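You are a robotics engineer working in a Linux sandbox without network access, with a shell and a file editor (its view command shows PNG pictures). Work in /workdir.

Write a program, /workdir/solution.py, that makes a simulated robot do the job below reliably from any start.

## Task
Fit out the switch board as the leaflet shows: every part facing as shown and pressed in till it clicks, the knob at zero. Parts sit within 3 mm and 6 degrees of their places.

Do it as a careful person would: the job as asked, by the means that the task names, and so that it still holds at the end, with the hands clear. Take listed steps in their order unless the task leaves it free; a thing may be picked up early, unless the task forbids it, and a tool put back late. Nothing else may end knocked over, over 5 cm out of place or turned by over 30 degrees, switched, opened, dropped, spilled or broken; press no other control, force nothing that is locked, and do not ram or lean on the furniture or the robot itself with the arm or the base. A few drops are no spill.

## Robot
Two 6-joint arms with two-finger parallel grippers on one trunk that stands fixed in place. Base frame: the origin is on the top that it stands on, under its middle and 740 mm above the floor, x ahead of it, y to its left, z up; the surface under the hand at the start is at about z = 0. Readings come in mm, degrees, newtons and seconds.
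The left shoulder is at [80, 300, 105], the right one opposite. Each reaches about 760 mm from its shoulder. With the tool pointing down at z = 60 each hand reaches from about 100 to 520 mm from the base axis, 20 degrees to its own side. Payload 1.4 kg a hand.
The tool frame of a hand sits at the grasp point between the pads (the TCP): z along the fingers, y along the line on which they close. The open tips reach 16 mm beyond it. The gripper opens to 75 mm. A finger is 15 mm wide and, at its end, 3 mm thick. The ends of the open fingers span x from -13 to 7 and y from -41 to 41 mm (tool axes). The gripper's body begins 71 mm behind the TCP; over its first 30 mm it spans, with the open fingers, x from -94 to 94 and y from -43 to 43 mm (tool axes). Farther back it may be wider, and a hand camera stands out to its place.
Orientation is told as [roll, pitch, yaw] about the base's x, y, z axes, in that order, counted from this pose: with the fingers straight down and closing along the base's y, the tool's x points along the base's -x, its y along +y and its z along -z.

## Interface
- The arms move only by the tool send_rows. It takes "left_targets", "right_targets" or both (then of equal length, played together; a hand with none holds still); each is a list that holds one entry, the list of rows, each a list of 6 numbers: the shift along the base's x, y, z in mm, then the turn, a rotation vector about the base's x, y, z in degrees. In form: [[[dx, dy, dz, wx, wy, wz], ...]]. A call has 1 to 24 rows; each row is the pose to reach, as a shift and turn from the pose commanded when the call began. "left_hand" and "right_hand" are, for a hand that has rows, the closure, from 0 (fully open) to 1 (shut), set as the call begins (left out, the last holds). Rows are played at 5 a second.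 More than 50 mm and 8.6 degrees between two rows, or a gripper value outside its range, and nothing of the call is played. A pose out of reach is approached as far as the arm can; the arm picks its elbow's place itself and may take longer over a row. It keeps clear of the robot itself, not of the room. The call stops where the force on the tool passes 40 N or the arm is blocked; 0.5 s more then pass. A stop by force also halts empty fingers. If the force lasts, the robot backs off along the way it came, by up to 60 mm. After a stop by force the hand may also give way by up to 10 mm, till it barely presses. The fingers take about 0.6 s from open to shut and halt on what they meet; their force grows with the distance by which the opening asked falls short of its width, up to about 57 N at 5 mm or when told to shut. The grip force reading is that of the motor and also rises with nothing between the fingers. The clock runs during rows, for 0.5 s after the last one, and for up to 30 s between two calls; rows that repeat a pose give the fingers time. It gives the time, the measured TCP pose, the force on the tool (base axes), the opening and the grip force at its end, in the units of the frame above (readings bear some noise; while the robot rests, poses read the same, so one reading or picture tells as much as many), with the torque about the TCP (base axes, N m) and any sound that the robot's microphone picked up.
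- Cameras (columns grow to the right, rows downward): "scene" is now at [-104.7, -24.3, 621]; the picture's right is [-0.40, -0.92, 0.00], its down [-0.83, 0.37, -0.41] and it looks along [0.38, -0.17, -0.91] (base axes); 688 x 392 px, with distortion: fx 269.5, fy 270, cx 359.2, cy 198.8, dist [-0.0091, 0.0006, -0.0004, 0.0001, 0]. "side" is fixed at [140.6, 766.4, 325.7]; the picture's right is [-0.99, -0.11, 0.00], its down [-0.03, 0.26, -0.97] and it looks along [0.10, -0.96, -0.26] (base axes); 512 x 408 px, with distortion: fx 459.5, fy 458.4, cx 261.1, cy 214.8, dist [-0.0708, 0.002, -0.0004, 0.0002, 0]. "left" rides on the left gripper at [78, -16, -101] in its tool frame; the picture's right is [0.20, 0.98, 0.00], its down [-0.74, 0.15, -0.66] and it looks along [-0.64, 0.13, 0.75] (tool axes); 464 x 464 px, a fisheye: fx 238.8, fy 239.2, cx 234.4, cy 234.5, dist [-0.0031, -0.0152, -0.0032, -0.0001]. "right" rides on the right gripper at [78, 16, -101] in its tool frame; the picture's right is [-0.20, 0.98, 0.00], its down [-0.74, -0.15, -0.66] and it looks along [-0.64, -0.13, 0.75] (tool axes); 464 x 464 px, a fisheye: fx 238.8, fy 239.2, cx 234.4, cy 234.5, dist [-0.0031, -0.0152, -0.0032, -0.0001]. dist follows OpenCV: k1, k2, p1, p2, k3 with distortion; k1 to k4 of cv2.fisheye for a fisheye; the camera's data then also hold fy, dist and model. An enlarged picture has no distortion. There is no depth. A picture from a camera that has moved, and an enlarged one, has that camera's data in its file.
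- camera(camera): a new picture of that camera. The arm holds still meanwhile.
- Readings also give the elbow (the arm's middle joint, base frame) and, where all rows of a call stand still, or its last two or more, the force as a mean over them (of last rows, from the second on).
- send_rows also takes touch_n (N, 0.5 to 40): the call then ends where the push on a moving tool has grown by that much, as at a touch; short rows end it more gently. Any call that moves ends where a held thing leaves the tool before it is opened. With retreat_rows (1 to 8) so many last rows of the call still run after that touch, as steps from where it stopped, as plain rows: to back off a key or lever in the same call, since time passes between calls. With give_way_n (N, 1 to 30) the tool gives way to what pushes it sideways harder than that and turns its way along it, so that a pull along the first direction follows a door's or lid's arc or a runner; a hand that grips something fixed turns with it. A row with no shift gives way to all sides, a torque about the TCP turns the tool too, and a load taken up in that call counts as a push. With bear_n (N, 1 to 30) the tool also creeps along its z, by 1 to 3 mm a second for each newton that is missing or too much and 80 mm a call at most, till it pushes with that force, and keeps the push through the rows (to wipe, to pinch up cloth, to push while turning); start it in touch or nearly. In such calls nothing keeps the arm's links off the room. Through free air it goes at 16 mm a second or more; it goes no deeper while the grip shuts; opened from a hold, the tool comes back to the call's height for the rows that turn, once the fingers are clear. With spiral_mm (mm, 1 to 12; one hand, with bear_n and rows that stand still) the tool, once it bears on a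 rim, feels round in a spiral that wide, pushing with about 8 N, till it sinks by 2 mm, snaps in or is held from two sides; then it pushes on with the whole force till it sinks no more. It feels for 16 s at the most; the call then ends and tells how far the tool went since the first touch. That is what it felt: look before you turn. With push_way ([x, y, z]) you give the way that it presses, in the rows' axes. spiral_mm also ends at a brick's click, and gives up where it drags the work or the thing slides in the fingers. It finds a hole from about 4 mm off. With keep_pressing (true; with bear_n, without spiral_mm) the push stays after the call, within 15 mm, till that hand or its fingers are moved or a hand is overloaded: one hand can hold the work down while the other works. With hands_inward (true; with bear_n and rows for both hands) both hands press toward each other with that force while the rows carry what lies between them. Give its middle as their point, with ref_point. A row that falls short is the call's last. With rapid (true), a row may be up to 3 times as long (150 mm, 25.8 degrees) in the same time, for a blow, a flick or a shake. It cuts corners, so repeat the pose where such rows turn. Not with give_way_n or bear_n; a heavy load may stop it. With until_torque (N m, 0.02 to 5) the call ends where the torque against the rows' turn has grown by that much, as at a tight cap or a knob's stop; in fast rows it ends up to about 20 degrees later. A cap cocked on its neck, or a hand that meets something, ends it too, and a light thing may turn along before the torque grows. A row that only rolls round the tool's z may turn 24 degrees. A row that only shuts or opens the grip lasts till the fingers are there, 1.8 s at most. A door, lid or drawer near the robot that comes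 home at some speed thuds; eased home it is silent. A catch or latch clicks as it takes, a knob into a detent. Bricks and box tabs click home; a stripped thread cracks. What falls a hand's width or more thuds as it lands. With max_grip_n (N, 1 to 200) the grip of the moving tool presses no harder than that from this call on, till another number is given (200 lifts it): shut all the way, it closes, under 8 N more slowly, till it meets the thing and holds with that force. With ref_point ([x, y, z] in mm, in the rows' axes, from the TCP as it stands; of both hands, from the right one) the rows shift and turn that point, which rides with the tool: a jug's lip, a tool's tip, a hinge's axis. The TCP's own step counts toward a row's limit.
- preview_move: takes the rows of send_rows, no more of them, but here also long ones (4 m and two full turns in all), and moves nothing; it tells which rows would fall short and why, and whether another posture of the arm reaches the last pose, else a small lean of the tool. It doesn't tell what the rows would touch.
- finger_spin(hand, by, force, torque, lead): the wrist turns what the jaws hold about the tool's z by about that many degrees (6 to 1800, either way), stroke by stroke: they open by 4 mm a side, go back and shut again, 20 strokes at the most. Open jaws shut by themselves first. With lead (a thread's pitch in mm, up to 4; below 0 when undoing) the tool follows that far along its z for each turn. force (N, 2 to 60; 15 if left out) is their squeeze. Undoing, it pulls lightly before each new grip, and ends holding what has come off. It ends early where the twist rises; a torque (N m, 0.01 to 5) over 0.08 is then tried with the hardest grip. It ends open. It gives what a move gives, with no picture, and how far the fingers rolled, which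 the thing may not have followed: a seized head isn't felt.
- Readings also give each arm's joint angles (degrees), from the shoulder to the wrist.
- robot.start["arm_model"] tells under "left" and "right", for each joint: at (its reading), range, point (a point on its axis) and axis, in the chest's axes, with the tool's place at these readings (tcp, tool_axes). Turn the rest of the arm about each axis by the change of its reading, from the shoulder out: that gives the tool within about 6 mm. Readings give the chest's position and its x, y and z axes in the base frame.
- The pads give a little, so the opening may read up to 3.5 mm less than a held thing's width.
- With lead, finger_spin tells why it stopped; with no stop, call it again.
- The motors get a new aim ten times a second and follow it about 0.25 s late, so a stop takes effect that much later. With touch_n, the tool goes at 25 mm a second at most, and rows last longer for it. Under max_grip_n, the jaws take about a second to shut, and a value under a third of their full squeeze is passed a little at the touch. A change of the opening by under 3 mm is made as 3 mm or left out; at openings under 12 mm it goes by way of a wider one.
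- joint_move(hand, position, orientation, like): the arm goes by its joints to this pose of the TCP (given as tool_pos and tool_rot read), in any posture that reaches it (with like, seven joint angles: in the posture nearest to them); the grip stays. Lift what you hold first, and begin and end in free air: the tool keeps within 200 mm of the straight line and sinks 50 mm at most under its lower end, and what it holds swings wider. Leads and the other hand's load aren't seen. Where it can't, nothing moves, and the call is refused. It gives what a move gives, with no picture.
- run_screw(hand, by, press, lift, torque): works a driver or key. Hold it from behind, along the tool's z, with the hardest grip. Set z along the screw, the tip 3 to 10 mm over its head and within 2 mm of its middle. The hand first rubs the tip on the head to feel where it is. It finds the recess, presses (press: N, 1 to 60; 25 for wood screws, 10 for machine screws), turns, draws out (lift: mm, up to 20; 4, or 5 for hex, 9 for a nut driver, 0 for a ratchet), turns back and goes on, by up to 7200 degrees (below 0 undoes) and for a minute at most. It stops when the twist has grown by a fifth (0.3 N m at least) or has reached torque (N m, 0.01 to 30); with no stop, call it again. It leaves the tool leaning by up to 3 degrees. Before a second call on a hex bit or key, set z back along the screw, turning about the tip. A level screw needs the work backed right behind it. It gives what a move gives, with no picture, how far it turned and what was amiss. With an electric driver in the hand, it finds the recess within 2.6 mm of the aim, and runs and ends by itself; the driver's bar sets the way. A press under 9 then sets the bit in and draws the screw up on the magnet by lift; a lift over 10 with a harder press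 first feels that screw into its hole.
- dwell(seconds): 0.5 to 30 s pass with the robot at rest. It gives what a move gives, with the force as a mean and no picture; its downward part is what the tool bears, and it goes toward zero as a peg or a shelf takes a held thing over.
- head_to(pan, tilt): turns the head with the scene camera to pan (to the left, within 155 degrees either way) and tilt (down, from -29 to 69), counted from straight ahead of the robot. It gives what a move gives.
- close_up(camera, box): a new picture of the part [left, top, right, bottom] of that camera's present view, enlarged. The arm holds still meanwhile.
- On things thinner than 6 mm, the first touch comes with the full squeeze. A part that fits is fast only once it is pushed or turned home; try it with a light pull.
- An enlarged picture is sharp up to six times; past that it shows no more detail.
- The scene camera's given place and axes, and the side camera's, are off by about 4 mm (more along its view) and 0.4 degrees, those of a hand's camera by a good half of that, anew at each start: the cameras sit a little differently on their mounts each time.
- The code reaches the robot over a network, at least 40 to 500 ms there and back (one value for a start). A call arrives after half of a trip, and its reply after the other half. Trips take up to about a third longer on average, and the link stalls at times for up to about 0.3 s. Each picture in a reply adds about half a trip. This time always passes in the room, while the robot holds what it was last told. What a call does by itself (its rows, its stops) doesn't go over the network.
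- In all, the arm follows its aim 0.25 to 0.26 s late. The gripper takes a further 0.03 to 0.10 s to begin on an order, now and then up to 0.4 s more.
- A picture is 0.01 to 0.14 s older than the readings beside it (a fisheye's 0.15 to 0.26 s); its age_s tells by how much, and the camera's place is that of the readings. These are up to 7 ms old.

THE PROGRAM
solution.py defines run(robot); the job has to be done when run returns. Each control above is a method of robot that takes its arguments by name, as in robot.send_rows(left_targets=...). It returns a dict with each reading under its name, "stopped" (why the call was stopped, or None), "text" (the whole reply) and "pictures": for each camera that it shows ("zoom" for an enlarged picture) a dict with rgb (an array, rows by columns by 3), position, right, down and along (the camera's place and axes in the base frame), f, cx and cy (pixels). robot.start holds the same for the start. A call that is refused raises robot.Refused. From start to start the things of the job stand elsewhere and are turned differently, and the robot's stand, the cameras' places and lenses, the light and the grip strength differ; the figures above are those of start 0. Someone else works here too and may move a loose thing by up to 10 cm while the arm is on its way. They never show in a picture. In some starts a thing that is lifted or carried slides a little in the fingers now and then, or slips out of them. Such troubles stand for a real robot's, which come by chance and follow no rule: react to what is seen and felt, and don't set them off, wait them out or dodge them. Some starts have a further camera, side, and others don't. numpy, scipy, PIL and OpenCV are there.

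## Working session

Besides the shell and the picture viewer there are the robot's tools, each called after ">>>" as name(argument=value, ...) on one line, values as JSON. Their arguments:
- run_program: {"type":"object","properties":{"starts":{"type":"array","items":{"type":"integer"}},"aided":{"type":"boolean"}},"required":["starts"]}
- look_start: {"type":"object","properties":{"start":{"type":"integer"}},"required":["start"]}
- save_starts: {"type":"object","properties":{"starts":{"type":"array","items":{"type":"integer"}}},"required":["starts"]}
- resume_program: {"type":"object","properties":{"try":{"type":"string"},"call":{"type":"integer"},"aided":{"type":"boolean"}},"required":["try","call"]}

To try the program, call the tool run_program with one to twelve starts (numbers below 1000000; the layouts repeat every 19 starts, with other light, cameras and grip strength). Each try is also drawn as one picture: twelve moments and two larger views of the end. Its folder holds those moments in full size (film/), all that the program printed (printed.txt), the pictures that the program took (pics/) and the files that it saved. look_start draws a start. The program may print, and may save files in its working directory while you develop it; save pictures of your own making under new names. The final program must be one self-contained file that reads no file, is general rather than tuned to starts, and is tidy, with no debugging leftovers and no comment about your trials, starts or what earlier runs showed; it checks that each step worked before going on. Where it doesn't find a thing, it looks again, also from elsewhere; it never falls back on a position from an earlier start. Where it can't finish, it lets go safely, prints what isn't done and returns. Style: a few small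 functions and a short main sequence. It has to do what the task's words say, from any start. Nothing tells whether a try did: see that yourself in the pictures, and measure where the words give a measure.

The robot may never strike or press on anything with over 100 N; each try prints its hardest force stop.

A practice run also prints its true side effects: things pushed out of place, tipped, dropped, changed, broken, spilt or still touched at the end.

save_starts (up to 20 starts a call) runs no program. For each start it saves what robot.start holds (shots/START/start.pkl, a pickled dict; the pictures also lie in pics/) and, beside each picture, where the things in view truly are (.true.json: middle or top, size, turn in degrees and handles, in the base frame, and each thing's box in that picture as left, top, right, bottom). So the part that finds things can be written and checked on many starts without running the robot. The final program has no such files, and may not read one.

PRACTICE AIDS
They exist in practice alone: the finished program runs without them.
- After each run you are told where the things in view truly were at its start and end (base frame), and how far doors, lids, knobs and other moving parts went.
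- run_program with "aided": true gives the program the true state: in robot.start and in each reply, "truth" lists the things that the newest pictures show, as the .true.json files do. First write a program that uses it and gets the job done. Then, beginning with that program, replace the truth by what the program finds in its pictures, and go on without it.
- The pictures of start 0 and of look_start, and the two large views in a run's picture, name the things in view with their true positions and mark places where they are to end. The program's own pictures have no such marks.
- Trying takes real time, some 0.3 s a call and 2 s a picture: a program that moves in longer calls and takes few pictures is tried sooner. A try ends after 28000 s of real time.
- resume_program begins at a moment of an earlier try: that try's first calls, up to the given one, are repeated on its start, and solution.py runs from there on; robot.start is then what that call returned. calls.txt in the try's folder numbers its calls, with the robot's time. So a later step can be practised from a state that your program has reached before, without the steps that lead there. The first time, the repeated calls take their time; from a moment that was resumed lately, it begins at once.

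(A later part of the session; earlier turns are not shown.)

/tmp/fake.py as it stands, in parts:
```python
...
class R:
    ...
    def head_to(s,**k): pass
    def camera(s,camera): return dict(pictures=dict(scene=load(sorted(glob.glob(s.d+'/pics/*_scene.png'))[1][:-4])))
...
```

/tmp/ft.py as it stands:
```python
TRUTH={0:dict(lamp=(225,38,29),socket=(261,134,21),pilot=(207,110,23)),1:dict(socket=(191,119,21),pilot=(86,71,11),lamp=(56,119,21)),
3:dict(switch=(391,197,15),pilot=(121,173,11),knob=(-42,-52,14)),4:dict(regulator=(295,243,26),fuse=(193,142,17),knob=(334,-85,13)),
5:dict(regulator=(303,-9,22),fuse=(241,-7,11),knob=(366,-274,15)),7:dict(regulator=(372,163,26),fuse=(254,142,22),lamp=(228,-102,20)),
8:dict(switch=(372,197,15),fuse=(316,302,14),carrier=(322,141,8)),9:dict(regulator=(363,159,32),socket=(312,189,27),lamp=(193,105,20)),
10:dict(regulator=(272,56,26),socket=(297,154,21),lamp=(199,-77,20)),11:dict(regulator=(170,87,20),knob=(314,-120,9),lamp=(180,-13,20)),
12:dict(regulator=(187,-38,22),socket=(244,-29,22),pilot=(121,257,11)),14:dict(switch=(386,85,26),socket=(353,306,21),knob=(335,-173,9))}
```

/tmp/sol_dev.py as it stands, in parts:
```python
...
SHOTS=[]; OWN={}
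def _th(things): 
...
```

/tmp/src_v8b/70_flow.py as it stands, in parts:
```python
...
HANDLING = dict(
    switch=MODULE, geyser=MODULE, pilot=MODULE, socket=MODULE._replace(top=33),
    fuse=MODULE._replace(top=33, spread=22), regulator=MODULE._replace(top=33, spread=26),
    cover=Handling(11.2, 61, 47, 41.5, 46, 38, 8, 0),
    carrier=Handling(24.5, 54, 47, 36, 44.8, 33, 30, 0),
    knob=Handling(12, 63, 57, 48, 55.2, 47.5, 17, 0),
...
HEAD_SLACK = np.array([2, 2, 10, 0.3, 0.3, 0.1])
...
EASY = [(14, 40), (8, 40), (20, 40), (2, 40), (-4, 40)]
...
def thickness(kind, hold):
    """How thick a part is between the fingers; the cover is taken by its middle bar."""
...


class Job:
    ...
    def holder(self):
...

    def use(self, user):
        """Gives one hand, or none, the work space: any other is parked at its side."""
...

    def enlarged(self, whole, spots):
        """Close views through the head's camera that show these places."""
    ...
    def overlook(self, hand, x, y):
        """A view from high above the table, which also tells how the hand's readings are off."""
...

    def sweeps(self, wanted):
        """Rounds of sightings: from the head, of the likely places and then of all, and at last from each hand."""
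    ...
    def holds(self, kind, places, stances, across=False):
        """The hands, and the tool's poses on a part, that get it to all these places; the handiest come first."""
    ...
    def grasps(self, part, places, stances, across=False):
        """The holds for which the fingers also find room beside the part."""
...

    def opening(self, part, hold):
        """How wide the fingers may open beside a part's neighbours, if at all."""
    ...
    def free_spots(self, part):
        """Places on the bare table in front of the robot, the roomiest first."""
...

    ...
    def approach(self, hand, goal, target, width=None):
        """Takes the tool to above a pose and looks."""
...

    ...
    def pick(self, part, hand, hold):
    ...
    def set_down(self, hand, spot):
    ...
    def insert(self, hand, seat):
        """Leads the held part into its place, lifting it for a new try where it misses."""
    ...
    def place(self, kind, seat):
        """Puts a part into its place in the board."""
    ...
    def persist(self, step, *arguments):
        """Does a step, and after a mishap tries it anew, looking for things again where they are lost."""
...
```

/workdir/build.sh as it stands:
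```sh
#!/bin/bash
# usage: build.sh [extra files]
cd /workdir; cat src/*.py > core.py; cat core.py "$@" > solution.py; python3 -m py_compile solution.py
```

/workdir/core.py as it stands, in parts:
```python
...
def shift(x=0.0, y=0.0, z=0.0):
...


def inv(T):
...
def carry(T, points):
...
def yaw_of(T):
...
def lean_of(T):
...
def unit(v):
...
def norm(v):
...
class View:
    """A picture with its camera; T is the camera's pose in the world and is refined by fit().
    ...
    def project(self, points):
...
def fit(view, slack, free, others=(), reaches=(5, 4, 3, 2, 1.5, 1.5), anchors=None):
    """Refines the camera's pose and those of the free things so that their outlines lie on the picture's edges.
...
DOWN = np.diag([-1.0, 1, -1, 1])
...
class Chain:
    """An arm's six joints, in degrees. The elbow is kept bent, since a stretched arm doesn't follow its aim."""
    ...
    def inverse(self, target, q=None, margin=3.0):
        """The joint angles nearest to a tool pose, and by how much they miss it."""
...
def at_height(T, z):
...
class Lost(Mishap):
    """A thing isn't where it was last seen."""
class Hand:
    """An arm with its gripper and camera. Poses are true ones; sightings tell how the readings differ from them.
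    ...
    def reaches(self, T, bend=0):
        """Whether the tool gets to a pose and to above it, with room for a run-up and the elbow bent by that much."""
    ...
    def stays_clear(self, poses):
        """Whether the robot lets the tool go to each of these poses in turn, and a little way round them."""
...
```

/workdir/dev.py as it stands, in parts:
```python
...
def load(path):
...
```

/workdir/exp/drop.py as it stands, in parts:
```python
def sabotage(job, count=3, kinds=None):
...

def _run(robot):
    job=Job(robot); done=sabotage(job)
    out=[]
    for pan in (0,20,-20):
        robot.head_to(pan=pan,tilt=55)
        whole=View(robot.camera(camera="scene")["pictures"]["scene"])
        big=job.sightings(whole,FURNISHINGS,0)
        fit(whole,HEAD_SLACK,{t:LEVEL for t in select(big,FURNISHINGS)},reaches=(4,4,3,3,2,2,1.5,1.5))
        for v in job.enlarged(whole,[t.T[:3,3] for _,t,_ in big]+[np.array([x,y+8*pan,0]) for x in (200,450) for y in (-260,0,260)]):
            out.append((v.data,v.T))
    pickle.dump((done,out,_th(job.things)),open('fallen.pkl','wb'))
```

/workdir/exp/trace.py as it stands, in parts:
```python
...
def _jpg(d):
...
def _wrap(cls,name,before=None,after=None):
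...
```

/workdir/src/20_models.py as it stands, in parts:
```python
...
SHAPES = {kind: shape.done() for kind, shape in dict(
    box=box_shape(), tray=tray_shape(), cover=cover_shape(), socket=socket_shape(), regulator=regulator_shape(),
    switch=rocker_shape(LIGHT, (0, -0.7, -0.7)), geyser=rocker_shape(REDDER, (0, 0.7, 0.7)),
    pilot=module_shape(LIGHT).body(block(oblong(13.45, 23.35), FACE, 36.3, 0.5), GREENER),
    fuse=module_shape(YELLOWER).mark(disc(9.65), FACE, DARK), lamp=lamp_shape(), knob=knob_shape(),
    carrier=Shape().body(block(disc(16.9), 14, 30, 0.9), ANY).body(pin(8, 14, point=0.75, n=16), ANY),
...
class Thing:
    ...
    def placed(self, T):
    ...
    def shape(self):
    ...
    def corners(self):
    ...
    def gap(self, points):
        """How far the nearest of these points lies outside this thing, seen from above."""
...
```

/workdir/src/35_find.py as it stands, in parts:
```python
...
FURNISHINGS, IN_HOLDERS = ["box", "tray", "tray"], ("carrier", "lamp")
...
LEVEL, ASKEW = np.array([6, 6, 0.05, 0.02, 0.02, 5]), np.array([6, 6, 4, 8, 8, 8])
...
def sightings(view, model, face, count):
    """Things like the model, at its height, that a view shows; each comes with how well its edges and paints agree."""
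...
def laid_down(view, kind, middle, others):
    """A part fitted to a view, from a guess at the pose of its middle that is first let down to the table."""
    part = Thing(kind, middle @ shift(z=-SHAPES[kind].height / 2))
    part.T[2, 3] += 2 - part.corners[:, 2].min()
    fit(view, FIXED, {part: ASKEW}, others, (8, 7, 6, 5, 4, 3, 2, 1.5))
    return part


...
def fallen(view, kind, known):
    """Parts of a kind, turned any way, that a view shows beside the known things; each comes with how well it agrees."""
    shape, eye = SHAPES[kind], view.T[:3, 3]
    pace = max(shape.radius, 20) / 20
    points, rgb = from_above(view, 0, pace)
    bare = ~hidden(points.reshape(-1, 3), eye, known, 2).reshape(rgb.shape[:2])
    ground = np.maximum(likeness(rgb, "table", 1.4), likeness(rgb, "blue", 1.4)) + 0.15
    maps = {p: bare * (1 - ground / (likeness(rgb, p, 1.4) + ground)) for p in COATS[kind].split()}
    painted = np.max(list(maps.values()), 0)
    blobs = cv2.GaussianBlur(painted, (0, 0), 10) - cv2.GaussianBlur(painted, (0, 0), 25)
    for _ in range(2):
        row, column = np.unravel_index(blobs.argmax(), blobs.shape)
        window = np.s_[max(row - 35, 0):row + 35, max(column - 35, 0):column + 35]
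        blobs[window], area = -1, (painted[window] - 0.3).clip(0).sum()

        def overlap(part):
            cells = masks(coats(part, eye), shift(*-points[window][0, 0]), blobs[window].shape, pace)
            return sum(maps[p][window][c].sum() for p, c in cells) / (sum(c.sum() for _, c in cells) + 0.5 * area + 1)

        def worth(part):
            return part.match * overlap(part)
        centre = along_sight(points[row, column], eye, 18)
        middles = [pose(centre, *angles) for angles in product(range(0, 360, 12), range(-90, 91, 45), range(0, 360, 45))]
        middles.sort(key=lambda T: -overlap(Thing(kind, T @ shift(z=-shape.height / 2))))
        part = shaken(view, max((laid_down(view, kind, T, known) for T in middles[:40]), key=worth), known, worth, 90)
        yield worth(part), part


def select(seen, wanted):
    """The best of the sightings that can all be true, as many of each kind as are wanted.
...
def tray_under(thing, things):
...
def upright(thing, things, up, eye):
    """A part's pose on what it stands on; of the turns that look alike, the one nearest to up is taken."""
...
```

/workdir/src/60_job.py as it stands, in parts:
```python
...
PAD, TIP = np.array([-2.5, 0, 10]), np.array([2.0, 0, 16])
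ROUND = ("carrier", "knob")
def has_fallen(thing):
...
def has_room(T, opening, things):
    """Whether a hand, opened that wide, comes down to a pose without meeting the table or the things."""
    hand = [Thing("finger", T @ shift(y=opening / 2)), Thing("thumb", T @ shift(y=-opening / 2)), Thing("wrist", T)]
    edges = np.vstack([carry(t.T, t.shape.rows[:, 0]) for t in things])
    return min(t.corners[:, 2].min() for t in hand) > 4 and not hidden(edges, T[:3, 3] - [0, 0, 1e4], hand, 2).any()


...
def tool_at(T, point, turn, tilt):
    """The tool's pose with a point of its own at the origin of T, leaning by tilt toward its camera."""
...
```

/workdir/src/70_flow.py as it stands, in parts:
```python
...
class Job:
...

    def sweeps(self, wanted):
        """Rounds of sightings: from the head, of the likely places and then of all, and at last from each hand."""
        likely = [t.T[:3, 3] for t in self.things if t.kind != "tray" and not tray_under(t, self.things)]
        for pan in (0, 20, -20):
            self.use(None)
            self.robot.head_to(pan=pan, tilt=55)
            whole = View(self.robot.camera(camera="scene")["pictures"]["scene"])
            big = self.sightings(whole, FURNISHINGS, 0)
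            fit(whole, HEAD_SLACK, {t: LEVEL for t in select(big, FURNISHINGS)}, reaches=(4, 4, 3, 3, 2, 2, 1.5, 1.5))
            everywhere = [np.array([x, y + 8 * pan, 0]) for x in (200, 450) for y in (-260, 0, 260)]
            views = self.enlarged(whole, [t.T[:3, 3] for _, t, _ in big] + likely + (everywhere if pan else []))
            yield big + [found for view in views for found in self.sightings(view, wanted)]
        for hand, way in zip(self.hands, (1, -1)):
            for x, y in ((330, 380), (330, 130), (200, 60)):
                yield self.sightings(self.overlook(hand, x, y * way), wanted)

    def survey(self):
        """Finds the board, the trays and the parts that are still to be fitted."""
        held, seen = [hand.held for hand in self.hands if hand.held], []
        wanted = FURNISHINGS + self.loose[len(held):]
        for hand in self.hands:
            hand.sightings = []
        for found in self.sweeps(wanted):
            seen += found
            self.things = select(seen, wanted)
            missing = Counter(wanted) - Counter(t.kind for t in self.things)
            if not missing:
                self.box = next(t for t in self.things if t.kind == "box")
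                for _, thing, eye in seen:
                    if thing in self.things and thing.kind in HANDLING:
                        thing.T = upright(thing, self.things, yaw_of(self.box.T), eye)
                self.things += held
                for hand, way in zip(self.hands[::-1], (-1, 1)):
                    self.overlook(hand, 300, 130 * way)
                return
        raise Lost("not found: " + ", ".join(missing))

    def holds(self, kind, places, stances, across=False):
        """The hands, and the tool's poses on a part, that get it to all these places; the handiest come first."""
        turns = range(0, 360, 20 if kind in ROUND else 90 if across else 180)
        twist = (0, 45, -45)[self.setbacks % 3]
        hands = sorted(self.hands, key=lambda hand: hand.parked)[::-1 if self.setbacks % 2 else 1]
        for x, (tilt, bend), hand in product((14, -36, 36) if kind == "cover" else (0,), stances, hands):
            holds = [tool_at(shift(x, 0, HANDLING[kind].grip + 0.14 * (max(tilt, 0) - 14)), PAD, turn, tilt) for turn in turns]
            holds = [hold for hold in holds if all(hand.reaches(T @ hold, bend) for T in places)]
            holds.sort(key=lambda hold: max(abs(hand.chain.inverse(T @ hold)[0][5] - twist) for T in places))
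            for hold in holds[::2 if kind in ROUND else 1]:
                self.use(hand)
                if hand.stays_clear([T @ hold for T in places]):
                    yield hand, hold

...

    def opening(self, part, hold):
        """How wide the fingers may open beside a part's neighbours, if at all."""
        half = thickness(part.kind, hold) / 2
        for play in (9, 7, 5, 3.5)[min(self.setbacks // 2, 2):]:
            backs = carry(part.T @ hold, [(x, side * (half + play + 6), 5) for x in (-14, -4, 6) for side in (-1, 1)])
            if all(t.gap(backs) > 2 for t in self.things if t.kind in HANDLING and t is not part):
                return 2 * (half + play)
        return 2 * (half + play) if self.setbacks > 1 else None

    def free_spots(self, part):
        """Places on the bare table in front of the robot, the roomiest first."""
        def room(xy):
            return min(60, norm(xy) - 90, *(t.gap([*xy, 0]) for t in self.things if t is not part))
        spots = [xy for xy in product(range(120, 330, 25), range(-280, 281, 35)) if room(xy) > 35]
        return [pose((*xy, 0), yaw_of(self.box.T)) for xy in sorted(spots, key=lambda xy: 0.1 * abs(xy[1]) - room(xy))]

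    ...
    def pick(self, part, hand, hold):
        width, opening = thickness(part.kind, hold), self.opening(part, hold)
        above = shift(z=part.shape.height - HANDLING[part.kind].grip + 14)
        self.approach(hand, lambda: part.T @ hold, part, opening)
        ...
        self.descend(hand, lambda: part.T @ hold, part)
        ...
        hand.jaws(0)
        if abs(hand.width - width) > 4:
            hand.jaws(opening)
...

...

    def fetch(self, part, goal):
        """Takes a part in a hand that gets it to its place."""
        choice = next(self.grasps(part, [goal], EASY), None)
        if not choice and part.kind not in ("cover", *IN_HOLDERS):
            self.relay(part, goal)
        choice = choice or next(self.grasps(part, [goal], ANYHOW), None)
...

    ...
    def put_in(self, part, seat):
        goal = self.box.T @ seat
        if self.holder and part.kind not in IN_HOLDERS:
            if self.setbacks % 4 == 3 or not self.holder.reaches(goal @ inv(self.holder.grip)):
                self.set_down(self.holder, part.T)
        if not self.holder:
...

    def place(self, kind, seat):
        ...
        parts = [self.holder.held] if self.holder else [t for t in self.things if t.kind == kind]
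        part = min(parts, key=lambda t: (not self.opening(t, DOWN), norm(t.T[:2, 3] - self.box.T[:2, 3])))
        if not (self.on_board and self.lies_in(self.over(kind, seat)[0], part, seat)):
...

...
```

```bash
cd /workdir && python3 - <<'E'
def sub(p,a,b):
    s=open(p).read(); assert s.count(a)==1,(p,a,s.count(a)); open(p,'w').write(s.replace(a,b))
p='src/35_find.py'
sub(p,'''that is first let down to the table."""
    part = Thing(kind, middle @ shift(z=-SHAPES[kind].height / 2))
    part.T[2, 3] += 2 - part.corners[:, 2].min()
''','''that is first slid toward the table."""
    part, ray = Thing(kind, middle @ shift(z=-SHAPES[kind].height / 2)), unit(middle[:3, 3] - view.T[:3, 3])
    part.T[:3, 3] += ray * ray[2] * (2 - part.corners[:, 2].min())
''')
sub(p,'for T in middles[:40])','for T in middles[:70])')
p='src/60_job.py'
sub(p,'for t in hand) > 4 and','for t in hand) > 2 and')
p='src/70_flow.py'
s=open(p).read()
a=s.index('    def sweeps('); b=s.index('    def holds(')
s=s[:a]+'''    def sweeps(self, wanted):
        """Rounds of views and sightings: from the head, of the likely places and then of all, and at last from each hand."""
        likely = [t.T[:3, 3] for t in self.things if t.kind != "tray" and not tray_under(t, self.things)]
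        for pan in (0, 20, -20):
            self.use(None)
            self.robot.head_to(pan=pan, tilt=55)
            whole = View(self.robot.camera(camera="scene")["pictures"]["scene"])
            big = self.sightings(whole, FURNISHINGS, 0)
            fit(whole, HEAD_SLACK, {t: LEVEL for t in select(big, FURNISHINGS)}, reaches=(4, 4, 3, 3, 2, 2, 1.5, 1.5))
            everywhere = [np.array([x, y + 8 * pan, 0]) for x in (200, 450) for y in (-260, 0, 260)]
            views = list(self.enlarged(whole, [t.T[:3, 3] for _, t, _ in big] + likely + (everywhere if pan else [])))
            yield views, big + [found for view in views for found in self.sightings(view, wanted)]
        for hand, way in zip(self.hands, (1, -1)):
            for x, y in ((330, 380), (330, 130), (200, 60)):
                yield [], self.sightings(self.overlook(hand, x, y * way), wanted)

    def survey(self):
        """Finds the board, the trays and the parts that are still to be fitted, standing or fallen."""
        held, views, seen = [hand.held for hand in self.hands if hand.held], [], []
        wanted = FURNISHINGS + self.loose[len(held):]
        for hand in self.hands:
            hand.sightings = []
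        for close, found in self.sweeps(wanted):
            views, seen = views + close, seen + found
            self.things = select(seen, wanted)
            missing = Counter(wanted) - Counter(t.kind for t in self.things)
            if not missing:
                break
        if missing.keys() & FURNISHINGS:
            raise Lost("not found: " + ", ".join(missing))
        self.box = next(t for t in self.things if t.kind == "box")
        for _, thing, eye in seen:
            if thing in self.things and thing.kind in HANDLING:
                thing.T = upright(thing, self.things, yaw_of(self.box.T), eye)
        for kind in missing.elements():
            score, part = max((found for view in views for found in fallen(view, kind, self.things)), key=lambda found: found[0])
            if score < 0.28:
                raise Lost("not found: " + kind)
            self.things.append(part)
        self.things += held
        for hand, way in zip(self.hands[::-1], (-1, 1)):
            self.overlook(hand, 300, 130 * way)

'''+s[b:]
a=s.index('    def opening('); b=s.index('    def free_spots(')
s=s[:a]+'''    def opening(self, part, hold):
        """How wide the fingers may open beside a part's neighbours, if at all."""
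        widths = [thickness(part.kind, hold) + play for play in (18, 14, 10, 7)[min(self.setbacks // 2, 2):]]
        anyway = widths[-1] if self.setbacks > 1 and not has_fallen(part) else None
        return next((w for w in widths if has_room(part.T @ hold, w, [t for t in self.things if t is not part])), anyway)

'''+s[b:]
open(p,'w').write(s)
sub(p,"above = shift(z=part.shape.height - HANDLING[part.kind].grip + 14)","above = shift(z=part.corners[:, 2].max() - carry(part.T @ hold, PAD)[2] + 14.5)")
sub(p,"if abs(hand.width - width) > 4:","if abs(hand.width - width) > 6:")
sub(p,"not self.opening(t, DOWN)","not self.opening(t, shift(z=40) @ DOWN)")
sub(p,'''    def fetch(self, part, goal):
        """Takes a part in a hand that gets it to its place."""
        choice = next(self.grasps(part, [goal], EASY), None)
        if not choice and part.kind not in ("cover", *IN_HOLDERS):
''','''    def slanted_grasps(self, part):
        """The hands and holds that take a fallen part, with the tool's tilt from the part's own axis; the least come first."""
        point = carry(part.T, [0, 0, HANDLING[part.kind].grip])
        point = carry(inv(part.T), [*point[:2], max(point[2], part.corners[:, 2].min() + 16)])
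        turns = range(0, 360, 20 if part.kind in ROUND else 90)
        for tilt, turn, hand in product(sorted(range(-180, 180, 4), key=abs), turns, self.hands):
            hold = tool_at(shift(*point), PAD, turn, tilt)
            T = part.T @ hold
            if lean_of(T @ DOWN) < 41 and abs(T[2, 1]) < 0.45 and self.opening(part, hold) and hand.reaches(T):
                self.use(hand)
                if hand.stays_clear([T]):
                    yield hand, hold, tilt

    def stand_up(self, part):
        """Takes a fallen part and sets it down as upright as the hand can lean, where it has room to lean both ways."""
        others = [t for t in self.things if t is not part]
        for hand, hold, tilt in islice(self.slanted_grasps(part), 8):
            for spot, yaw in product(self.free_spots(part)[:20], range(0, 360, 20)):
                tools = [tool_at(at_height(spot, 26), PAD, yaw, way * np.clip(tilt, -44, 44)) for way in (1, -1)]
                if all(has_room(T, 60, others) and hand.reaches(T) for T in tools) and hand.stays_clear(tools):
                    turned = part.placed(tools[0] @ inv(hold))
                    self.pick(part, hand, hold)
                    return self.set_down(hand, shift(z=-turned.corners[:, 2].min()) @ turned.T)
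        raise Lost(f"the {part.kind} lies out of reach")

    def fetch(self, part, goal):
        """Takes a part in a hand that gets it to its place."""
        if has_fallen(part) and part.kind != "cover":
            self.stand_up(part)
            if part.kind not in IN_HOLDERS:
                raise Lost(f"the {part.kind} has been turned and is looked at anew")
        choice = next(self.grasps(part, [goal], EASY), None)
        if not choice and part.kind != "cover" and not (part.kind in IN_HOLDERS and tray_under(part, self.things)):
''')
sub(p,'''        if self.holder and part.kind not in IN_HOLDERS:
            if self.setbacks % 4 == 3 or not self.holder.reaches(goal @ inv(self.holder.grip)):
''','''        if self.holder and (has_fallen(part) or part.kind not in IN_HOLDERS):
            if has_fallen(part) or self.setbacks % 4 == 3 or not self.holder.reaches(goal @ inv(self.holder.grip)):
''')
# dev probe
s=open('exp/drop.py').read()
s=s[:s.index('def _run(robot)')]
open('exp/sab.py','w').write(s)
open('exp/standup.py','w').write('''
_wrap(Job,'stand_up',lambda s,p: print('  STANDUP',p.kind,p.T[:3,3],'lean',round(lean_of(p.T)),'z axis',p.T[:3,2],'t',Hand.t))
_fallen=fallen
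def fallen(view,kind,known):
    for sc,p in _fallen(view,kind,known):
        if sc>0.24:
            print('    #%d fallen'%len(SHOTS),kind,round(sc,2),round(p.match,2),p.T[:3,3],round(lean_of(p.T)))
            SHOTS.append(('fall',_jpg(view.data),view.T,_th([p]),[],None))
        yield sc,p
def _run(robot):
    job=Job(robot); done=sabotage(job,1,KINDS); job.things=[]
    for kind in done:
        def step():
            parts=[job.holder.held] if job.holder else [t for t in job.things if t.kind==kind]
            part=max(parts,key=lambda t:(has_fallen(t),-t.T[0,3]))
            goal=job.box.T@shift(0,0,20)
            if job.holder: job.set_down(job.holder,part.T)
            job.fetch(part,goal)
            h=job.holder
            print('FETCHED',kind,'grip lean',lean_of(inv(h.grip)@DOWN),'yaw',yaw_of(h.T@h.grip),'setbacks',job.setbacks)
            job.approach(h,lambda: job.box.T@shift(z=60)@inv(h.grip),job.box)
            print('ABOVE BOARD yaw',yaw_of(h.T@h.grip),'lean',lean_of(h.T@h.grip))
        try: job.persist(step)
        except Mishap: print('GAVE UP',kind)
KINDS=["socket","regulator","lamp","switch","geyser","pilot","fuse","socket","lamp"]
''')
E
./build.sh; OMP_NUM_THREADS=1 OPENBLAS_NUM_THREADS=1 python3 /tmp/fe.py | awk '{printf "%s %s %s %s | ", $1,$2,$3,$6} END{print ""}'
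cat > /tmp/su.py <<'E'
# offline check of the stand-up planning with a fake robot
import sys,time; sys.path.insert(0,'/tmp'); sys.path.insert(0,'/workdir')
from dev import *
from ft import TRUTH
import pickle,core as C
from show import thing
from multiprocessing import Pool
cv2.setNumThreads(1)
class R: pass
C.Hand.stays_clear=lambda s,p: True
C.Job.use=lambda s,h: None
def one(a):
    s,k=a; p=np.array(TRUTH[s][k],float)
    done,out,th=pickle.load(open(f'/workdir/runs/031_start{s}/fallen.pkl','rb'))
    views=[]
    for d,T in out:
        v=C.View(d); v.T=T; views.append(v)
    vs=[v for v in views if v.holds(v.project(p),45)][:1]
    if not vs: return ''
    v=vs[0]; known=[thing(a) for a in th]
    res=[r for r in C.fallen(v,k,known) if C.norm(r[1].T[:2,3]-p[:2])<45]
    if not res: return f'{s} {k} none'
    part=max(res,key=lambda r:r[0])[1]
    if not C.has_fallen(part): return ''
    r=R(); r.start=pickle.load(open(f'/workdir/shots/{s}/start.pkl','rb')); job=C.Job(r); job.things=known+[part]; job.box=[t for t in known if t.kind=='box'][0]
    log=[]
    job.pick=lambda part,hand,hold: log.append(f"{hand.side} pick lean {C.lean_of(part.T@hold@C.DOWN):.0f} tilt {C.lean_of(hold@C.DOWN):.0f} open {job.opening(part,hold):.0f}")
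    job.set_down=lambda hand,T: log.append(f"spot {T[:3,3].round()} rest {C.lean_of(T):.0f}")
    t0=time.time()
    try: job.stand_up(part)
    except C.Mishap as m: log.append(str(m)+f' ({len(list(job.slanted_grasps(part)))} grasps)')
    return f"{s} {k} lean {C.lean_of(part.T):.0f}: "+'; '.join(log)+f" {time.time()-t0:.0f}s"
if __name__=='__main__':
    for m in Pool(2).map(one,[(s,k) for s in TRUTH for k in TRUTH[s]],1):
        if m: print(m)
E
OMP_NUM_THREADS=1 OPENBLAS_NUM_THREADS=1 python3 /tmp/su.py
```

```text
0 lamp 0.51 57 | 0 socket 0.36 178 | 0 pilot 0.46 103 | 1 socket 0.44 84 | 1 pilot 0.37 86 | 1 lamp 0.39 91 | 3 switch 0.40 86 | 3 pilot 0.37 86 | 4 regulator 0.32 1 | 4 fuse 0.42 178 | 4 knob 0.34 127 | 5 regulator 0.38 85 | 5 fuse 0.45 86 | 5 knob 0.38 147 | 7 regulator 0.49 0 | 7 fuse 0.51 37 | 7 lamp 0.35 91 | 8 switch 0.45 86 | 8 fuse 0.40 85 | 8 carrier 0.37 87 | 9 regulator 0.35 58 | 9 socket 0.43 13 | 9 lamp 0.41 89 | 10 regulator 0.43 4 | 10 socket 0.42 1 | 10 lamp 0.47 90 | 11 regulator 0.43 159 | 11 knob 0.33 102 | 11 lamp 0.43 91 | 12 regulator 0.41 1 | 12 socket 0.31 86 | 12 pilot 0.33 99 | 14 switch 0.39 148 | 14 socket 0.38 3 | 14 knob 0.40 103 | 
Still running in the background as job /tmp/bash_jobs.1000/fb7afda0692d (pid 14771).
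```

```bash
J=/tmp/bash_jobs.1000/fb7afda0692d; cat $J/rc 2>/dev/null; cat $J/stdout | tail -40 | cut -c1-200; cat $J/stderr | tail -5; ps aux | grep su.py | head -5
```

```text
0
0 lamp 0.51 57 | 0 socket 0.36 178 | 0 pilot 0.46 103 | 1 socket 0.44 84 | 1 pilot 0.37 86 | 1 lamp 0.39 91 | 3 switch 0.40 86 | 3 pilot 0.37 86 | 4 regulator 0.32 1 | 4 fuse 0.42 178 | 4 knob 0.34 12
0 lamp lean 57: right pick lean 37 tilt 20 open 60; spot [145. -35.   0.] rest 0 0s
0 socket lean 178: the socket lies out of reach (19 grasps) 44s
0 pilot lean 103: the pilot lies out of reach (5 grasps) 30s
1 socket lean 84: the socket lies out of reach (36 grasps) 48s
1 pilot lean 87: right pick lean 8 tilt 80 open 62; spot [ 132. -112.    5.] rest 36 33s
1 lamp lean 91: the lamp lies out of reach (42 grasps) 49s
3 switch lean 86: the switch lies out of reach (10 grasps) 48s
3 pilot lean 86: the pilot lies out of reach (0 grasps) 0s
4 fuse lean 178: the fuse lies out of reach (25 grasps) 48s
4 knob lean 88: the knob lies out of reach (0 grasps) 5s
5 regulator lean 85: the regulator lies out of reach (2 grasps) 13s
5 fuse lean 86: the fuse lies out of reach (13 grasps) 44s
5 knob lean 146: the knob lies out of reach (13 grasps) 55s
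7 fuse lean 37: left pick lean 37 tilt 0 open 62; spot [170.  -0.   0.] rest 0 0s
7 lamp lean 91: right pick lean 7 tilt 84 open 49; spot [ 135. -114.    8.] rest 40 36s
8 switch lean 86: left pick lean 14 tilt 72 open 62; spot [161.  -4.   4.] rest 28 1s
8 fuse lean 85: the fuse lies out of reach (0 grasps) 3s
8 carrier lean 83: the carrier lies out of reach (0 grasps) 8s
9 regulator lean 58: left pick lean 38 tilt 20 open 62; spot [170.   0.   0.] rest 0 0s
9 socket lean 13: left pick lean 13 tilt 0 open 62; spot [170.  -0.   0.] rest 0 0s
9 lamp lean 89: left pick lean 37 tilt 52 open 60; spot [117. 103.   2.] rest 8 5s
10 socket lean 148: the socket lies out of reach (0 grasps) 3s
10 lamp lean 90: the lamp lies out of reach (26 grasps) 44s
11 regulator lean 159: the regulator lies out of reach (44 grasps) 42s
11 knob lean 101: the knob lies out of reach (9 grasps) 45s
11 lamp lean 90: the lamp lies out of reach (45 grasps) 41s
12 socket lean 86: right pick lean 38 tilt 48 open 62; spot [143.   1.   1.] rest 4 4s
12 pilot lean 101: the pilot lies out of reach (0 grasps) 0s
14 switch lean 147: the switch lies out of reach (0 grasps) 7s
14 socket lean 98: the socket lies out of reach (0 grasps) 6s
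14 knob lean 116: right pick lean 20 tilt 120 open 34; spot [ 129. -110.   13.] rest 76 14s
agent    14941  0.0  0.0   4320  2628 ?        S    20:48   0:00 grep su.py
```

```bash
cd /workdir && cat > /tmp/su2.py <<'E'
import sys,time; sys.path.insert(0,'/tmp'); sys.path.insert(0,'/workdir')
from dev import *
import pickle,core as C
from show import thing
from multiprocessing import Pool
def one(s):
    done,out,th=pickle.load(open(f'/workdir/runs/031_start{s}/fallen.pkl','rb'))
    known=[thing(a) for a in th]
    st=pickle.load(open(f'/workdir/shots/{s}/start.pkl','rb'))
    chs=[C.Chain(st['arm_model'][h],st['chest position']) for h in ('left','right')]
    def reach(ch,T):
        q,m=ch.inverse(T,margin=6)
        if m<.5: q,m=ch.inverse(C.shift(z=45)@T,q,margin=5)
        return m<.5
    o=f'layout {s} (per spot: left +/-/both, right +/-/both)\n'
    for x in (195,170,145,120):
        o+=f'{x}: '
        for y in (210,140,70,0,-70,-140,-210):
            if min(t.gap([x,y,0]) for t in known)<35: o+='      ---      '; continue
            c=np.zeros((2,3),int)
            for yaw in range(0,360,20):
                Ts=[C.tool_at(C.shift(x,y,26),C.PAD,yaw,l) for l in (44,-44)]
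                ok=[C.has_room(T,60,known) for T in Ts]
                for h in (0,1):
                    r=[a and reach(chs[h],T) for a,T in zip(ok,Ts)]; c[h]+=[r[0],r[1],all(r)]
            o+=' %d/%d/%d,%d/%d/%d'.ljust(19)%tuple(c.ravel())+' '
        o+='\n'
    return o
if __name__=='__main__':
    for m in Pool(2).map(one,[0,1,4,10],1): print(m)
E
OMP_NUM_THREADS=1 OPENBLAS_NUM_THREADS=1 timeout 500 python3 /tmp/su2.py
```

```text
layout 0 (per spot: left +/-/both, right +/-/both)
195:       ---            ---            ---            ---       5/1/0,6/2/0        ---            ---      
170:       ---            ---            ---            ---       4/0/0,6/2/0   5/0/0,6/2/0   4/0/0,5/3/0  
145:  5/6/0,4/0/0   5/2/0,6/0/0   5/1/0,6/1/0   7/3/1,6/1/0   5/0/0,6/1/0   6/0/0,6/3/0   5/0/0,4/3/0  
120:  2/4/0,4/0/0   5/2/0,5/0/0   5/1/0,6/1/0   7/1/1,6/1/0   5/0/0,6/1/0   7/0/0,6/3/0   5/0/0,2/2/0  

layout 1 (per spot: left +/-/both, right +/-/both)
195:  6/3/0,5/0/0   6/2/0,6/0/0   7/3/1,7/1/0   6/1/0,7/1/0   7/1/0,6/2/0   6/0/0,6/3/0   5/0/0,6/4/0  
170:  6/4/0,5/1/0   6/2/0,6/0/0   7/2/1,6/0/0   7/1/0,7/1/0   6/0/0,7/2/0   6/0/0,7/3/0   5/0/0,7/5/0  
145:  5/5/0,5/0/0   6/3/0,7/0/0   6/1/0,7/0/0   7/2/0,7/2/0   7/0/0,7/2/0   7/0/0,7/4/0   6/0/0,5/6/0  
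120:  2/4/0,6/0/0   7/4/0,8/0/0   7/4/0,8/1/0   8/2/0,8/2/0   8/1/0,8/5/1   8/2/0,8/7/2   7/1/0,2/6/0  

layout 4 (per spot: left +/-/both, right +/-/both)
195:       ---            ---            ---            ---            ---            ---            ---      
170:       ---            ---       5/2/0,5/0/0   6/1/0,6/1/0   5/0/0,5/2/0        ---            ---      
145:  4/4/0,4/0/0   5/2/0,5/0/0   5/1/0,5/0/0   5/1/0,5/1/0   5/0/0,5/1/0   5/0/0,5/2/0   4/0/0,4/3/0  
120:  2/2/0,5/0/0   5/2/0,6/0/0   5/1/0,6/0/0   6/1/0,6/1/0   6/0/0,6/1/0   6/0/0,5/2/0   5/0/0,2/2/0  

layout 10 (per spot: left +/-/both, right +/-/both)
195:       ---            ---            ---            ---       7/1/0,6/2/0   4/0/0,6/3/0   4/0/0,6/4/0  
170:       ---            ---            ---            ---       6/0/0,6/2/0   4/0/0,6/2/0   5/0/0,7/4/0  
145:       ---            ---            ---            ---       6/0/0,6/1/0   5/0/0,6/3/0   5/0/0,5/5/0  
120:  2/5/0,4/0/0   7/2/0,5/0/0   5/1/0,7/0/0   5/1/0,8/2/0   6/0/0,7/2/0   5/0/0,7/4/0   6/0/0,2/4/0  
```

```bash
cd /workdir && python3 - <<'E'
p='src/70_flow.py'
s=open(p).read()
a=s.index('    def slanted_grasps('); b=s.index('    def fetch(')
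s=s[:a]+'''    def slanted_grasps(self, part, most):
        """The hands and holds that take a fallen part, with the tool's tilt from the part's own axis; the least come first."""
        point = carry(inv(part.T), np.maximum(carry(part.T, [0, 0, HANDLING[part.kind].grip]), [-np.inf, -np.inf, 17]))
        turns = range(0, 360, 20 if part.kind in ROUND else 90)
        for tilt, turn, hand in product(sorted(range(-most, most + 1, 4), key=abs), turns, self.hands):
            hold = tool_at(shift(*point), PAD, turn, tilt)
            T = part.T @ hold
            if lean_of(T @ DOWN) < 41 and abs(T[2, 1]) < 0.45 and self.opening(part, hold) and hand.reaches(T):
                self.use(hand)
                if hand.stays_clear([T]):
                    yield hand, hold, tilt

    def stand_up(self, part):
        """Sets a fallen part on its foot, or where the hand can't lean that far, on its side and ready for it."""
        for hand, hold, tilt in islice(self.slanted_grasps(part, 180), 8):
            lean = np.clip(tilt if abs(tilt) <= 60 else tilt - 90 * np.sign(tilt), -44, 44)
            for spot, yaw in product(self.free_spots(part)[:60:3], range(0, 360, 20)):
                turned = part.placed(tool_at(spot, PAD, yaw, lean) @ inv(hold))
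                turned.T[2, 3] -= turned.corners[:, 2].min()
                T = turned.T @ hold
                if has_room(T, 60, [t for t in self.things if t is not part]) and hand.reaches(T) and hand.stays_clear([T]):
                    if abs(tilt) <= 60 or any(self.slanted_grasps(turned, 60)):
                        self.pick(part, hand, hold)
                        return self.set_down(hand, turned.T)
        raise Lost(f"the {part.kind} lies out of reach")

'''+s[b:]
open(p,'w').write(s)
s=open('/tmp/su.py').read()
s=s.replace('job.slanted_grasps(part)','job.slanted_grasps(part,180)')
s=s.replace("    res=[r for r","    import os\n    f=f'/tmp/fal_{s}_{k}.pkl'\n    res=pickle.load(open(f,'rb')) if os.path.exists(f) else [r for r").replace("    if not res:","    pickle.dump(res,open(f,'wb'))\n    if not res:")
s=s.replace("vs=[v for v in views if v.holds(v.project(p),45)][:1]","vs=[v for v in views if v.holds(v.project(p),45)][:1] if k!='knob' else []")
s=s.replace("v=vs[0]; known=[thing(a) for a in th]","v=vs[0]; known=[thing(a) for a in th]; C.fit(v,np.array([4,4,4,.3,.3,.3]),{t:C.FIXED for t in known})")
open('/tmp/su.py','w').write(s)
E
./build.sh; OMP_NUM_THREADS=1 OPENBLAS_NUM_THREADS=1 timeout 550 python3 /tmp/su.py
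```

```text
0 lamp lean 57: right pick lean 37 tilt 20 open 60; spot [145. -35.   0.] rest 0 0s
0 socket lean 178: left pick lean 38 tilt 140 open 54; spot [128. 264.  25.] rest 96 3s
0 pilot lean 103: left pick lean 41 tilt 68 open 54; spot [144. -64.  11.] rest 90 0s
1 socket lean 84: left pick lean 40 tilt 44 open 62; spot [170.  -0.   0.] rest 0 0s
1 pilot lean 86: left pick lean 38 tilt 48 open 62; spot [172.   0.   1.] rest 4 0s
1 lamp lean 91: left pick lean 39 tilt 52 open 58; spot [166.  -1.   2.] rest 8 0s
3 switch lean 86: left pick lean 26 tilt 60 open 62; spot [168.  -0.   2.] rest 16 1s
3 pilot lean 86: left pick lean 38 tilt 48 open 62; spot [179.   2.   1.] rest 4 0s
4 fuse lean 178: left pick lean 37 tilt 144 open 40; spot [120. 191.  28.] rest 100 2s
5 regulator lean 85: right pick lean 5 tilt 80 open 51; spot [169. -50.  22.] rest 90 1s
5 fuse lean 86: right pick lean 26 tilt 60 open 62; spot [142. -34.   2.] rest 16 0s
7 fuse lean 37: left pick lean 37 tilt 0 open 62; spot [170.  -0.   0.] rest 0 0s
7 lamp lean 91: left pick lean 31 tilt 60 open 49; spot [163.  -1.   3.] rest 16 1s
8 switch lean 86: left pick lean 26 tilt 60 open 62; spot [174.   2.   2.] rest 16 0s
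8 fuse lean 85: the fuse lies out of reach (0 grasps) 4s
8 carrier lean 87: the carrier lies out of reach (0 grasps) 8s
9 regulator lean 58: left pick lean 38 tilt 20 open 62; spot [170.   0.   0.] rest 0 0s
9 socket lean 13: left pick lean 13 tilt 0 open 62; spot [170.  -0.   0.] rest 0 0s
9 lamp lean 89: left pick lean 37 tilt 52 open 60; spot [166.  -1.   2.] rest 8 0s
10 lamp lean 90: right pick lean 38 tilt 52 open 60; spot [ 121. -109.    2.] rest 8 0s
11 regulator lean 159: left pick lean 27 tilt 132 open 62; spot [152. -10.  22.] rest 90 1s
11 lamp lean 91: right pick lean 27 tilt 64 open 60; spot [162.  26.  20.] rest 90 3s
12 socket lean 86: right pick lean 38 tilt 48 open 62; spot [171.  -2.   1.] rest 4 0s
12 pilot lean 99: left pick lean 39 tilt 60 open 62; spot [170.   1.   2.] rest 16 0s
14 switch lean 148: the switch lies out of reach (0 grasps) 5s
```

```bash
cd /workdir && ./build.sh exp/trace.py exp/sab.py exp/standup.py
```

```text
(no output)
```

>>> run_program(starts=[0,1,3,4,5,7,8,9,10,11])

```text
start 0: the program ran to its end; ended at 1282 s after 302 calls; force stops 0; side effects: none; picture: runs/032_start0/film.png
truly, at the start (base frame, mm): surface box middle [304.0, -138.0, 19.0], turned -93.0 degrees; switch module middle [390.0, 233.0, 23.0], turned -90.0 degrees; switch module middle [390.0, 189.0, 23.0], turned -90.0 degrees; switch module middle [390.0, 145.0, 23.0], turned -90.0 degrees; switch module middle [390.0, 101.0, 23.0], turned -90.0 degrees; switch module middle [390.0, 57.0, 23.0], turned -90.0 degrees; fan regulator module middle [310.0, 101.0, 26.0], turned -90.0 degrees; socket module middle [310.0, 225.0, 21.0], turned -90.0 degrees; fuse module middle [230.0, 191.0, 21.0], turned -90.0 degrees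; pilot lamp module middle [230.0, 235.0, 22.0], turned -90.0 degrees; geyser switch module middle [310.0, 163.0, 23.0], turned -90.0 degrees; cover plate middle [290.0, -394.0, 28.0], turned -86.0 degrees; regulator knob middle [408.0, -386.0, 13.0], turned -86.0 degrees; fuse carrier middle [230.0, 145.0, 21.0], turned -90.0 degrees; night lamp middle [230.0, 75.0, 32.0], turned -90.0 degrees; cover plate tray middle [310.0, -392.0, 12.0], turned -86.0 degrees
truly, at the end (base frame, mm): surface box middle [304.0, -139.0, 19.0], turned -93.0 degrees; switch module middle [390.0, 233.0, 23.0], turned -90.0 degrees; switch module middle [390.0, 189.0, 23.0], turned -90.0 degrees; switch module middle [390.0, 145.0, 23.0], turned -90.0 degrees; switch module middle [390.0, 101.0, 23.0], turned -90.0 degrees; switch module middle [390.0, 57.0, 23.0], turned -90.0 degrees; fan regulator module middle [288.0, -5.0, 22.0], turned -178.0 degrees; socket module middle [308.0, 227.0, 21.0], turned -90.0 degrees; fuse module middle [230.0, 191.0, 21.0], turned -90.0 degrees; pilot lamp module middle [230.0, 235.0, 22.0], turned -90.0 degrees; geyser switch module middle [310.0, 163.0, 23.0], turned -90.0 degrees; cover plate middle [290.0, -394.0, 28.0], turned -86.0 degrees; regulator knob middle [408.0, -386.0, 13.0], turned -86.0 degrees; fuse carrier middle [230.0, 145.0, 21.0], turned -90.0 degrees; night lamp middle [232.0, 78.0, 32.0], turned -84.0 degrees; module tray middle [310.0, 145.0, 11.0], turned -90.0 degrees
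                                                                                                                                                                                                                                                                                                                                                                                                                                                                                                                                                                                                                                                                                                                                                                                                                                                                                                                                                                                                                                                                                                                                                                                                                                                                                                                                                                                                                                                                                                                                                                                                                                                                                                                                                                                                                                                                                                                                                                                                                                                                                                                                                                                                                                                                                                                                                                                                                                                                                                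                                                                                                  .

start 1: the program ran to its end; ended at 856 s after 293 calls; force stops 0; side effects: none; picture: runs/032_start1/film.png
truly, at the start (base frame, mm): surface box middle [340.0, -20.0, 19.0], turned -90.0 degrees; switch module middle [440.0, 333.0, 23.0], turned -90.0 degrees; switch module middle [440.0, 289.0, 23.0], turned -90.0 degrees; switch module middle [440.0, 245.0, 23.0], turned -90.0 degrees; switch module middle [440.0, 201.0, 23.0], turned -90.0 degrees; switch module middle [440.0, 157.0, 23.0], turned -90.0 degrees; fan regulator module middle [360.0, 201.0, 26.0], turned -90.0 degrees; socket module middle [360.0, 325.0, 21.0], turned -90.0 degrees; fuse module middle [280.0, 291.0, 21.0], turned -90.0 degrees; pilot lamp module middle [280.0, 335.0, 22.0], turned -90.0 degrees; geyser switch module middle [360.0, 263.0, 23.0], turned -90.0 degrees; cover plate middle [363.0, -264.0, 28.0], turned -90.0 degrees; regulator knob middle [481.0, -265.0, 13.0], turned -90.0 degrees; fuse carrier middle [280.0, 245.0, 21.0], turned -90.0 degrees; night lamp middle [280.0, 175.0, 32.0], turned -90.0 degrees; cover plate tray middle [383.0, -264.0, 12.0], turned -90.0 degrees
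truly, at the end (base frame, mm): surface box middle [340.0, -20.0, 19.0], turned -90.0 degrees; switch module middle [441.0, 332.0, 23.0], turned -90.0 degrees; switch module middle [441.0, 288.0, 23.0], turned -90.0 degrees; switch module middle [441.0, 244.0, 23.0], turned -90.0 degrees; switch module middle [441.0, 200.0, 23.0], turned -90.0 degrees; switch module middle [441.0, 156.0, 23.0], turned -90.0 degrees; fan regulator module middle [361.0, 200.0, 26.0], turned -90.0 degrees; socket module middle [361.0, 324.0, 21.0], turned -90.0 degrees; fuse module middle [287.0, 283.0, 21.0], turned -88.0 degrees; pilot lamp module middle [182.0, 5.0, 11.0], turned 10.0 degrees; geyser switch module middle [361.0, 262.0, 23.0], turned -90.0 degrees; cover plate middle [363.0, -264.0, 28.0], turned -90.0 degrees; regulator knob middle [481.0, -265.0, 13.0], turned -90.0 degrees; fuse carrier middle [281.0, 244.0, 21.0], turned -90.0 degrees; night lamp middle [281.0, 174.0, 32.0], turned -90.0 degrees; cover plate tray middle [383.0, -264.0, 12.0], turned -90.0 degrees
                                                                                                                                                                                                                                                                                                                                                                                                                                                                                                                                                                                                                                                                                                                                                                                                                                                                                                                                                                                                                                                                                                                                                                                                                                                                                                                                                                 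                                                                                                                                                                                                                                                                                                                                                                                                                                                                                                                                                                                                                                                                                                                                                                                                                                                                                                                                                                                                                                                                                                                                                                                                                                 .

start 3: the program ran to its end; ended at 785 s after 236 calls; force stops 0; side effects: sb lamp is still touched; picture: runs/032_start3/film.png
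truly, at the start (base frame, mm): surface box middle [356.0, 5.0, 19.0], turned -90.0 degrees; switch module middle [440.0, 383.0, 23.0], turned -90.0 degrees; switch module middle [440.0, 339.0, 23.0], turned -90.0 degrees; switch module middle [440.0, 295.0, 23.0], turned -90.0 degrees; switch module middle [440.0, 251.0, 23.0], turned -90.0 degrees; switch module middle [440.0, 207.0, 23.0], turned -90.0 degrees; fan regulator module middle [360.0, 251.0, 26.0], turned -90.0 degrees; socket module middle [360.0, 375.0, 21.0], turned -90.0 degrees; fuse module middle [280.0, 341.0, 21.0], turned -90.0 degrees; pilot lamp module middle [280.0, 385.0, 22.0], turned -90.0 degrees; geyser switch module middle [360.0, 313.0, 23.0], turned -90.0 degrees; cover plate middle [342.0, -269.0, 28.0], turned -91.0 degrees; regulator knob middle [460.0, -271.0, 13.0], turned -91.0 degrees; fuse carrier middle [280.0, 295.0, 21.0], turned -90.0 degrees; night lamp middle [280.0, 225.0, 32.0], turned -90.0 degrees; module tray middle [360.0, 295.0, 11.0], turned -90.0 degrees
truly, at the end (base frame, mm): surface box middle [356.0, 5.0, 19.0], turned -90.0 degrees; switch module middle [440.0, 383.0, 23.0], turned -90.0 degrees; switch module middle [440.0, 339.0, 23.0], turned -90.0 degrees; switch module middle [440.0, 295.0, 23.0], turned -90.0 degrees; switch module middle [440.0, 251.0, 23.0], turned -90.0 degrees; switch module middle [440.0, 207.0, 23.0], turned -90.0 degrees; fan regulator module middle [360.0, 251.0, 26.0], turned -90.0 degrees; socket module middle [360.0, 375.0, 21.0], turned -90.0 degrees; fuse module middle [280.0, 341.0, 21.0], turned -90.0 degrees; pilot lamp module middle [280.0, 385.0, 22.0], turned -90.0 degrees; geyser switch module middle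 [360.0, 313.0, 23.0], turned -90.0 degrees; cover plate middle [342.0, -269.0, 28.0], turned -91.0 degrees; regulator knob middle [460.0, -271.0, 13.0], turned -91.0 degrees; fuse carrier middle [280.0, 295.0, 21.0], turned -90.0 degrees; night lamp middle [350.0, 5.0, 98.0], turned -89.0 degrees; switch board leaflet middle [634.0, 35.0, 133.0], turned -91.0 degrees
                                                                                                                                                                                                                                                                                                                                                                                                                                                                                                                                                                                                                                                                                                                                                                                                                                                                                                                                                                                                                                                                                                                                                                                                                                                                                                                                                                                                                                                                                                                                                                                                                                                                                                                                                                                                                                                                                                                                                                                                                                                                                                             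                                                                                                                                                                                                                                                                                                                                                                                                                                                                                     .

start 4: the program ran to its end; ended at 2043 s after 355 calls; force stops 0; side effects: none; picture: runs/032_start4/film.png
truly, at the start (base frame, mm): surface box middle [290.0, 30.0, 19.0], turned -90.0 degrees; switch module middle [390.0, 383.0, 23.0], turned -90.0 degrees; switch module middle [390.0, 339.0, 23.0], turned -90.0 degrees; switch module middle [390.0, 295.0, 23.0], turned -90.0 degrees; switch module middle [390.0, 251.0, 23.0], turned -90.0 degrees; switch module middle [390.0, 207.0, 23.0], turned -90.0 degrees; fan regulator module middle [310.0, 251.0, 26.0], turned -90.0 degrees; socket module middle [310.0, 375.0, 21.0], turned -90.0 degrees; fuse module middle [230.0, 341.0, 21.0], turned -90.0 degrees; pilot lamp module middle [230.0, 385.0, 22.0], turned -90.0 degrees; geyser switch module middle [310.0, 313.0, 23.0], turned -90.0 degrees; cover plate middle [302.0, -239.0, 28.0], turned -97.0 degrees; regulator knob middle [419.0, -254.0, 13.0], turned -97.0 degrees; fuse carrier middle [230.0, 295.0, 21.0], turned -90.0 degrees; night lamp middle [230.0, 225.0, 32.0], turned -90.0 degrees; module tray middle [310.0, 295.0, 11.0], turned -90.0 degrees
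truly, at the end (base frame, mm): surface box middle [290.0, 30.0, 19.0], turned -90.0 degrees; switch module middle [390.0, 383.0, 23.0], turned -90.0 degrees; switch module middle [390.0, 339.0, 23.0], turned -90.0 degrees; switch module middle [390.0, 295.0, 23.0], turned -90.0 degrees; switch module middle [390.0, 251.0, 23.0], turned -90.0 degrees; switch module middle [390.0, 207.0, 23.0], turned -90.0 degrees; fan regulator module middle [310.0, 251.0, 26.0], turned -90.0 degrees; socket module middle [310.0, 375.0, 21.0], turned -90.0 degrees; fuse module middle [230.0, 341.0, 21.0], turned -90.0 degrees; pilot lamp module middle [230.0, 385.0, 22.0], turned -90.0 degrees; geyser switch module middle [310.0, 313.0, 23.0], turned -90.0 degrees; cover plate middle [302.0, -239.0, 28.0], turned -97.0 degrees; regulator knob middle [419.0, -254.0, 13.0], turned -97.0 degrees; fuse carrier middle [230.0, 295.0, 21.0], turned -90.0 degrees; night lamp middle [250.0, 80.0, 57.0], turned -86.0 degrees; cover plate tray middle [321.0, -241.0, 12.0], turned -97.0 degrees
                                                                                                                                                                                                                                                                                                                                                                                                                                                                                                                                                                                                                                                                                                                                                                                                                                                                                                                                                                                                                                                                                                                                                                                                                                                                                                                                                                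                                                                                                                                                                                                                                                                                                                                                                                                                                                                                                                                                                                                                                                                                                                                                                                                                                                                                                                                                                                                                                                                                                                                                                                                                                  .

start 5: the program ran to its end; ended at 617 s after 201 calls; force stops 0; side effects: sb geyser is still touched; picture: runs/032_start5/film.png
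truly, at the start (base frame, mm): surface box middle [311.0, -135.0, 19.0], turned -91.0 degrees; switch module middle [390.0, 233.0, 23.0], turned -90.0 degrees; switch module middle [390.0, 189.0, 23.0], turned -90.0 degrees; switch module middle [390.0, 145.0, 23.0], turned -90.0 degrees; switch module middle [390.0, 101.0, 23.0], turned -90.0 degrees; switch module middle [390.0, 57.0, 23.0], turned -90.0 degrees; fan regulator module middle [310.0, 101.0, 26.0], turned -90.0 degrees; socket module middle [310.0, 225.0, 21.0], turned -90.0 degrees; fuse module middle [230.0, 191.0, 21.0], turned -90.0 degrees; pilot lamp module middle [230.0, 235.0, 22.0], turned -90.0 degrees; geyser switch module middle [310.0, 163.0, 23.0], turned -90.0 degrees; cover plate middle [278.0, -397.0, 28.0], turned -100.0 degrees; regulator knob middle [395.0, -418.0, 13.0], turned -100.0 degrees; fuse carrier middle [230.0, 145.0, 21.0], turned -90.0 degrees; night lamp middle [230.0, 75.0, 32.0], turned -90.0 degrees; cover plate tray middle [298.0, -401.0, 12.0], turned -100.0 degrees
truly, at the end (base frame, mm): surface box middle [311.0, -135.0, 19.0], turned -91.0 degrees; switch module middle [390.0, 233.0, 23.0], turned -90.0 degrees; switch module middle [390.0, 189.0, 23.0], turned -90.0 degrees; switch module middle [390.0, 145.0, 23.0], turned -90.0 degrees; switch module middle [390.0, 101.0, 23.0], turned -90.0 degrees; switch module middle [390.0, 57.0, 23.0], turned -90.0 degrees; fan regulator module middle [310.0, 101.0, 26.0], turned -90.0 degrees; socket module middle [308.0, 230.0, 21.0], turned -93.0 degrees; fuse module middle [230.0, 191.0, 21.0], turned -90.0 degrees; pilot lamp module middle [230.0, 235.0, 22.0], turned -90.0 degrees; geyser switch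 module middle [311.0, -137.0, 89.0], turned -91.0 degrees; cover plate middle [278.0, -397.0, 28.0], turned -100.0 degrees; regulator knob middle [395.0, -418.0, 13.0], turned -100.0 degrees; fuse carrier middle [230.0, 145.0, 21.0], turned -90.0 degrees; night lamp middle [230.0, 75.0, 32.0], turned -90.0 degrees; switch board leaflet middle [588.0, -86.0, 133.0], turned -91.0 degrees
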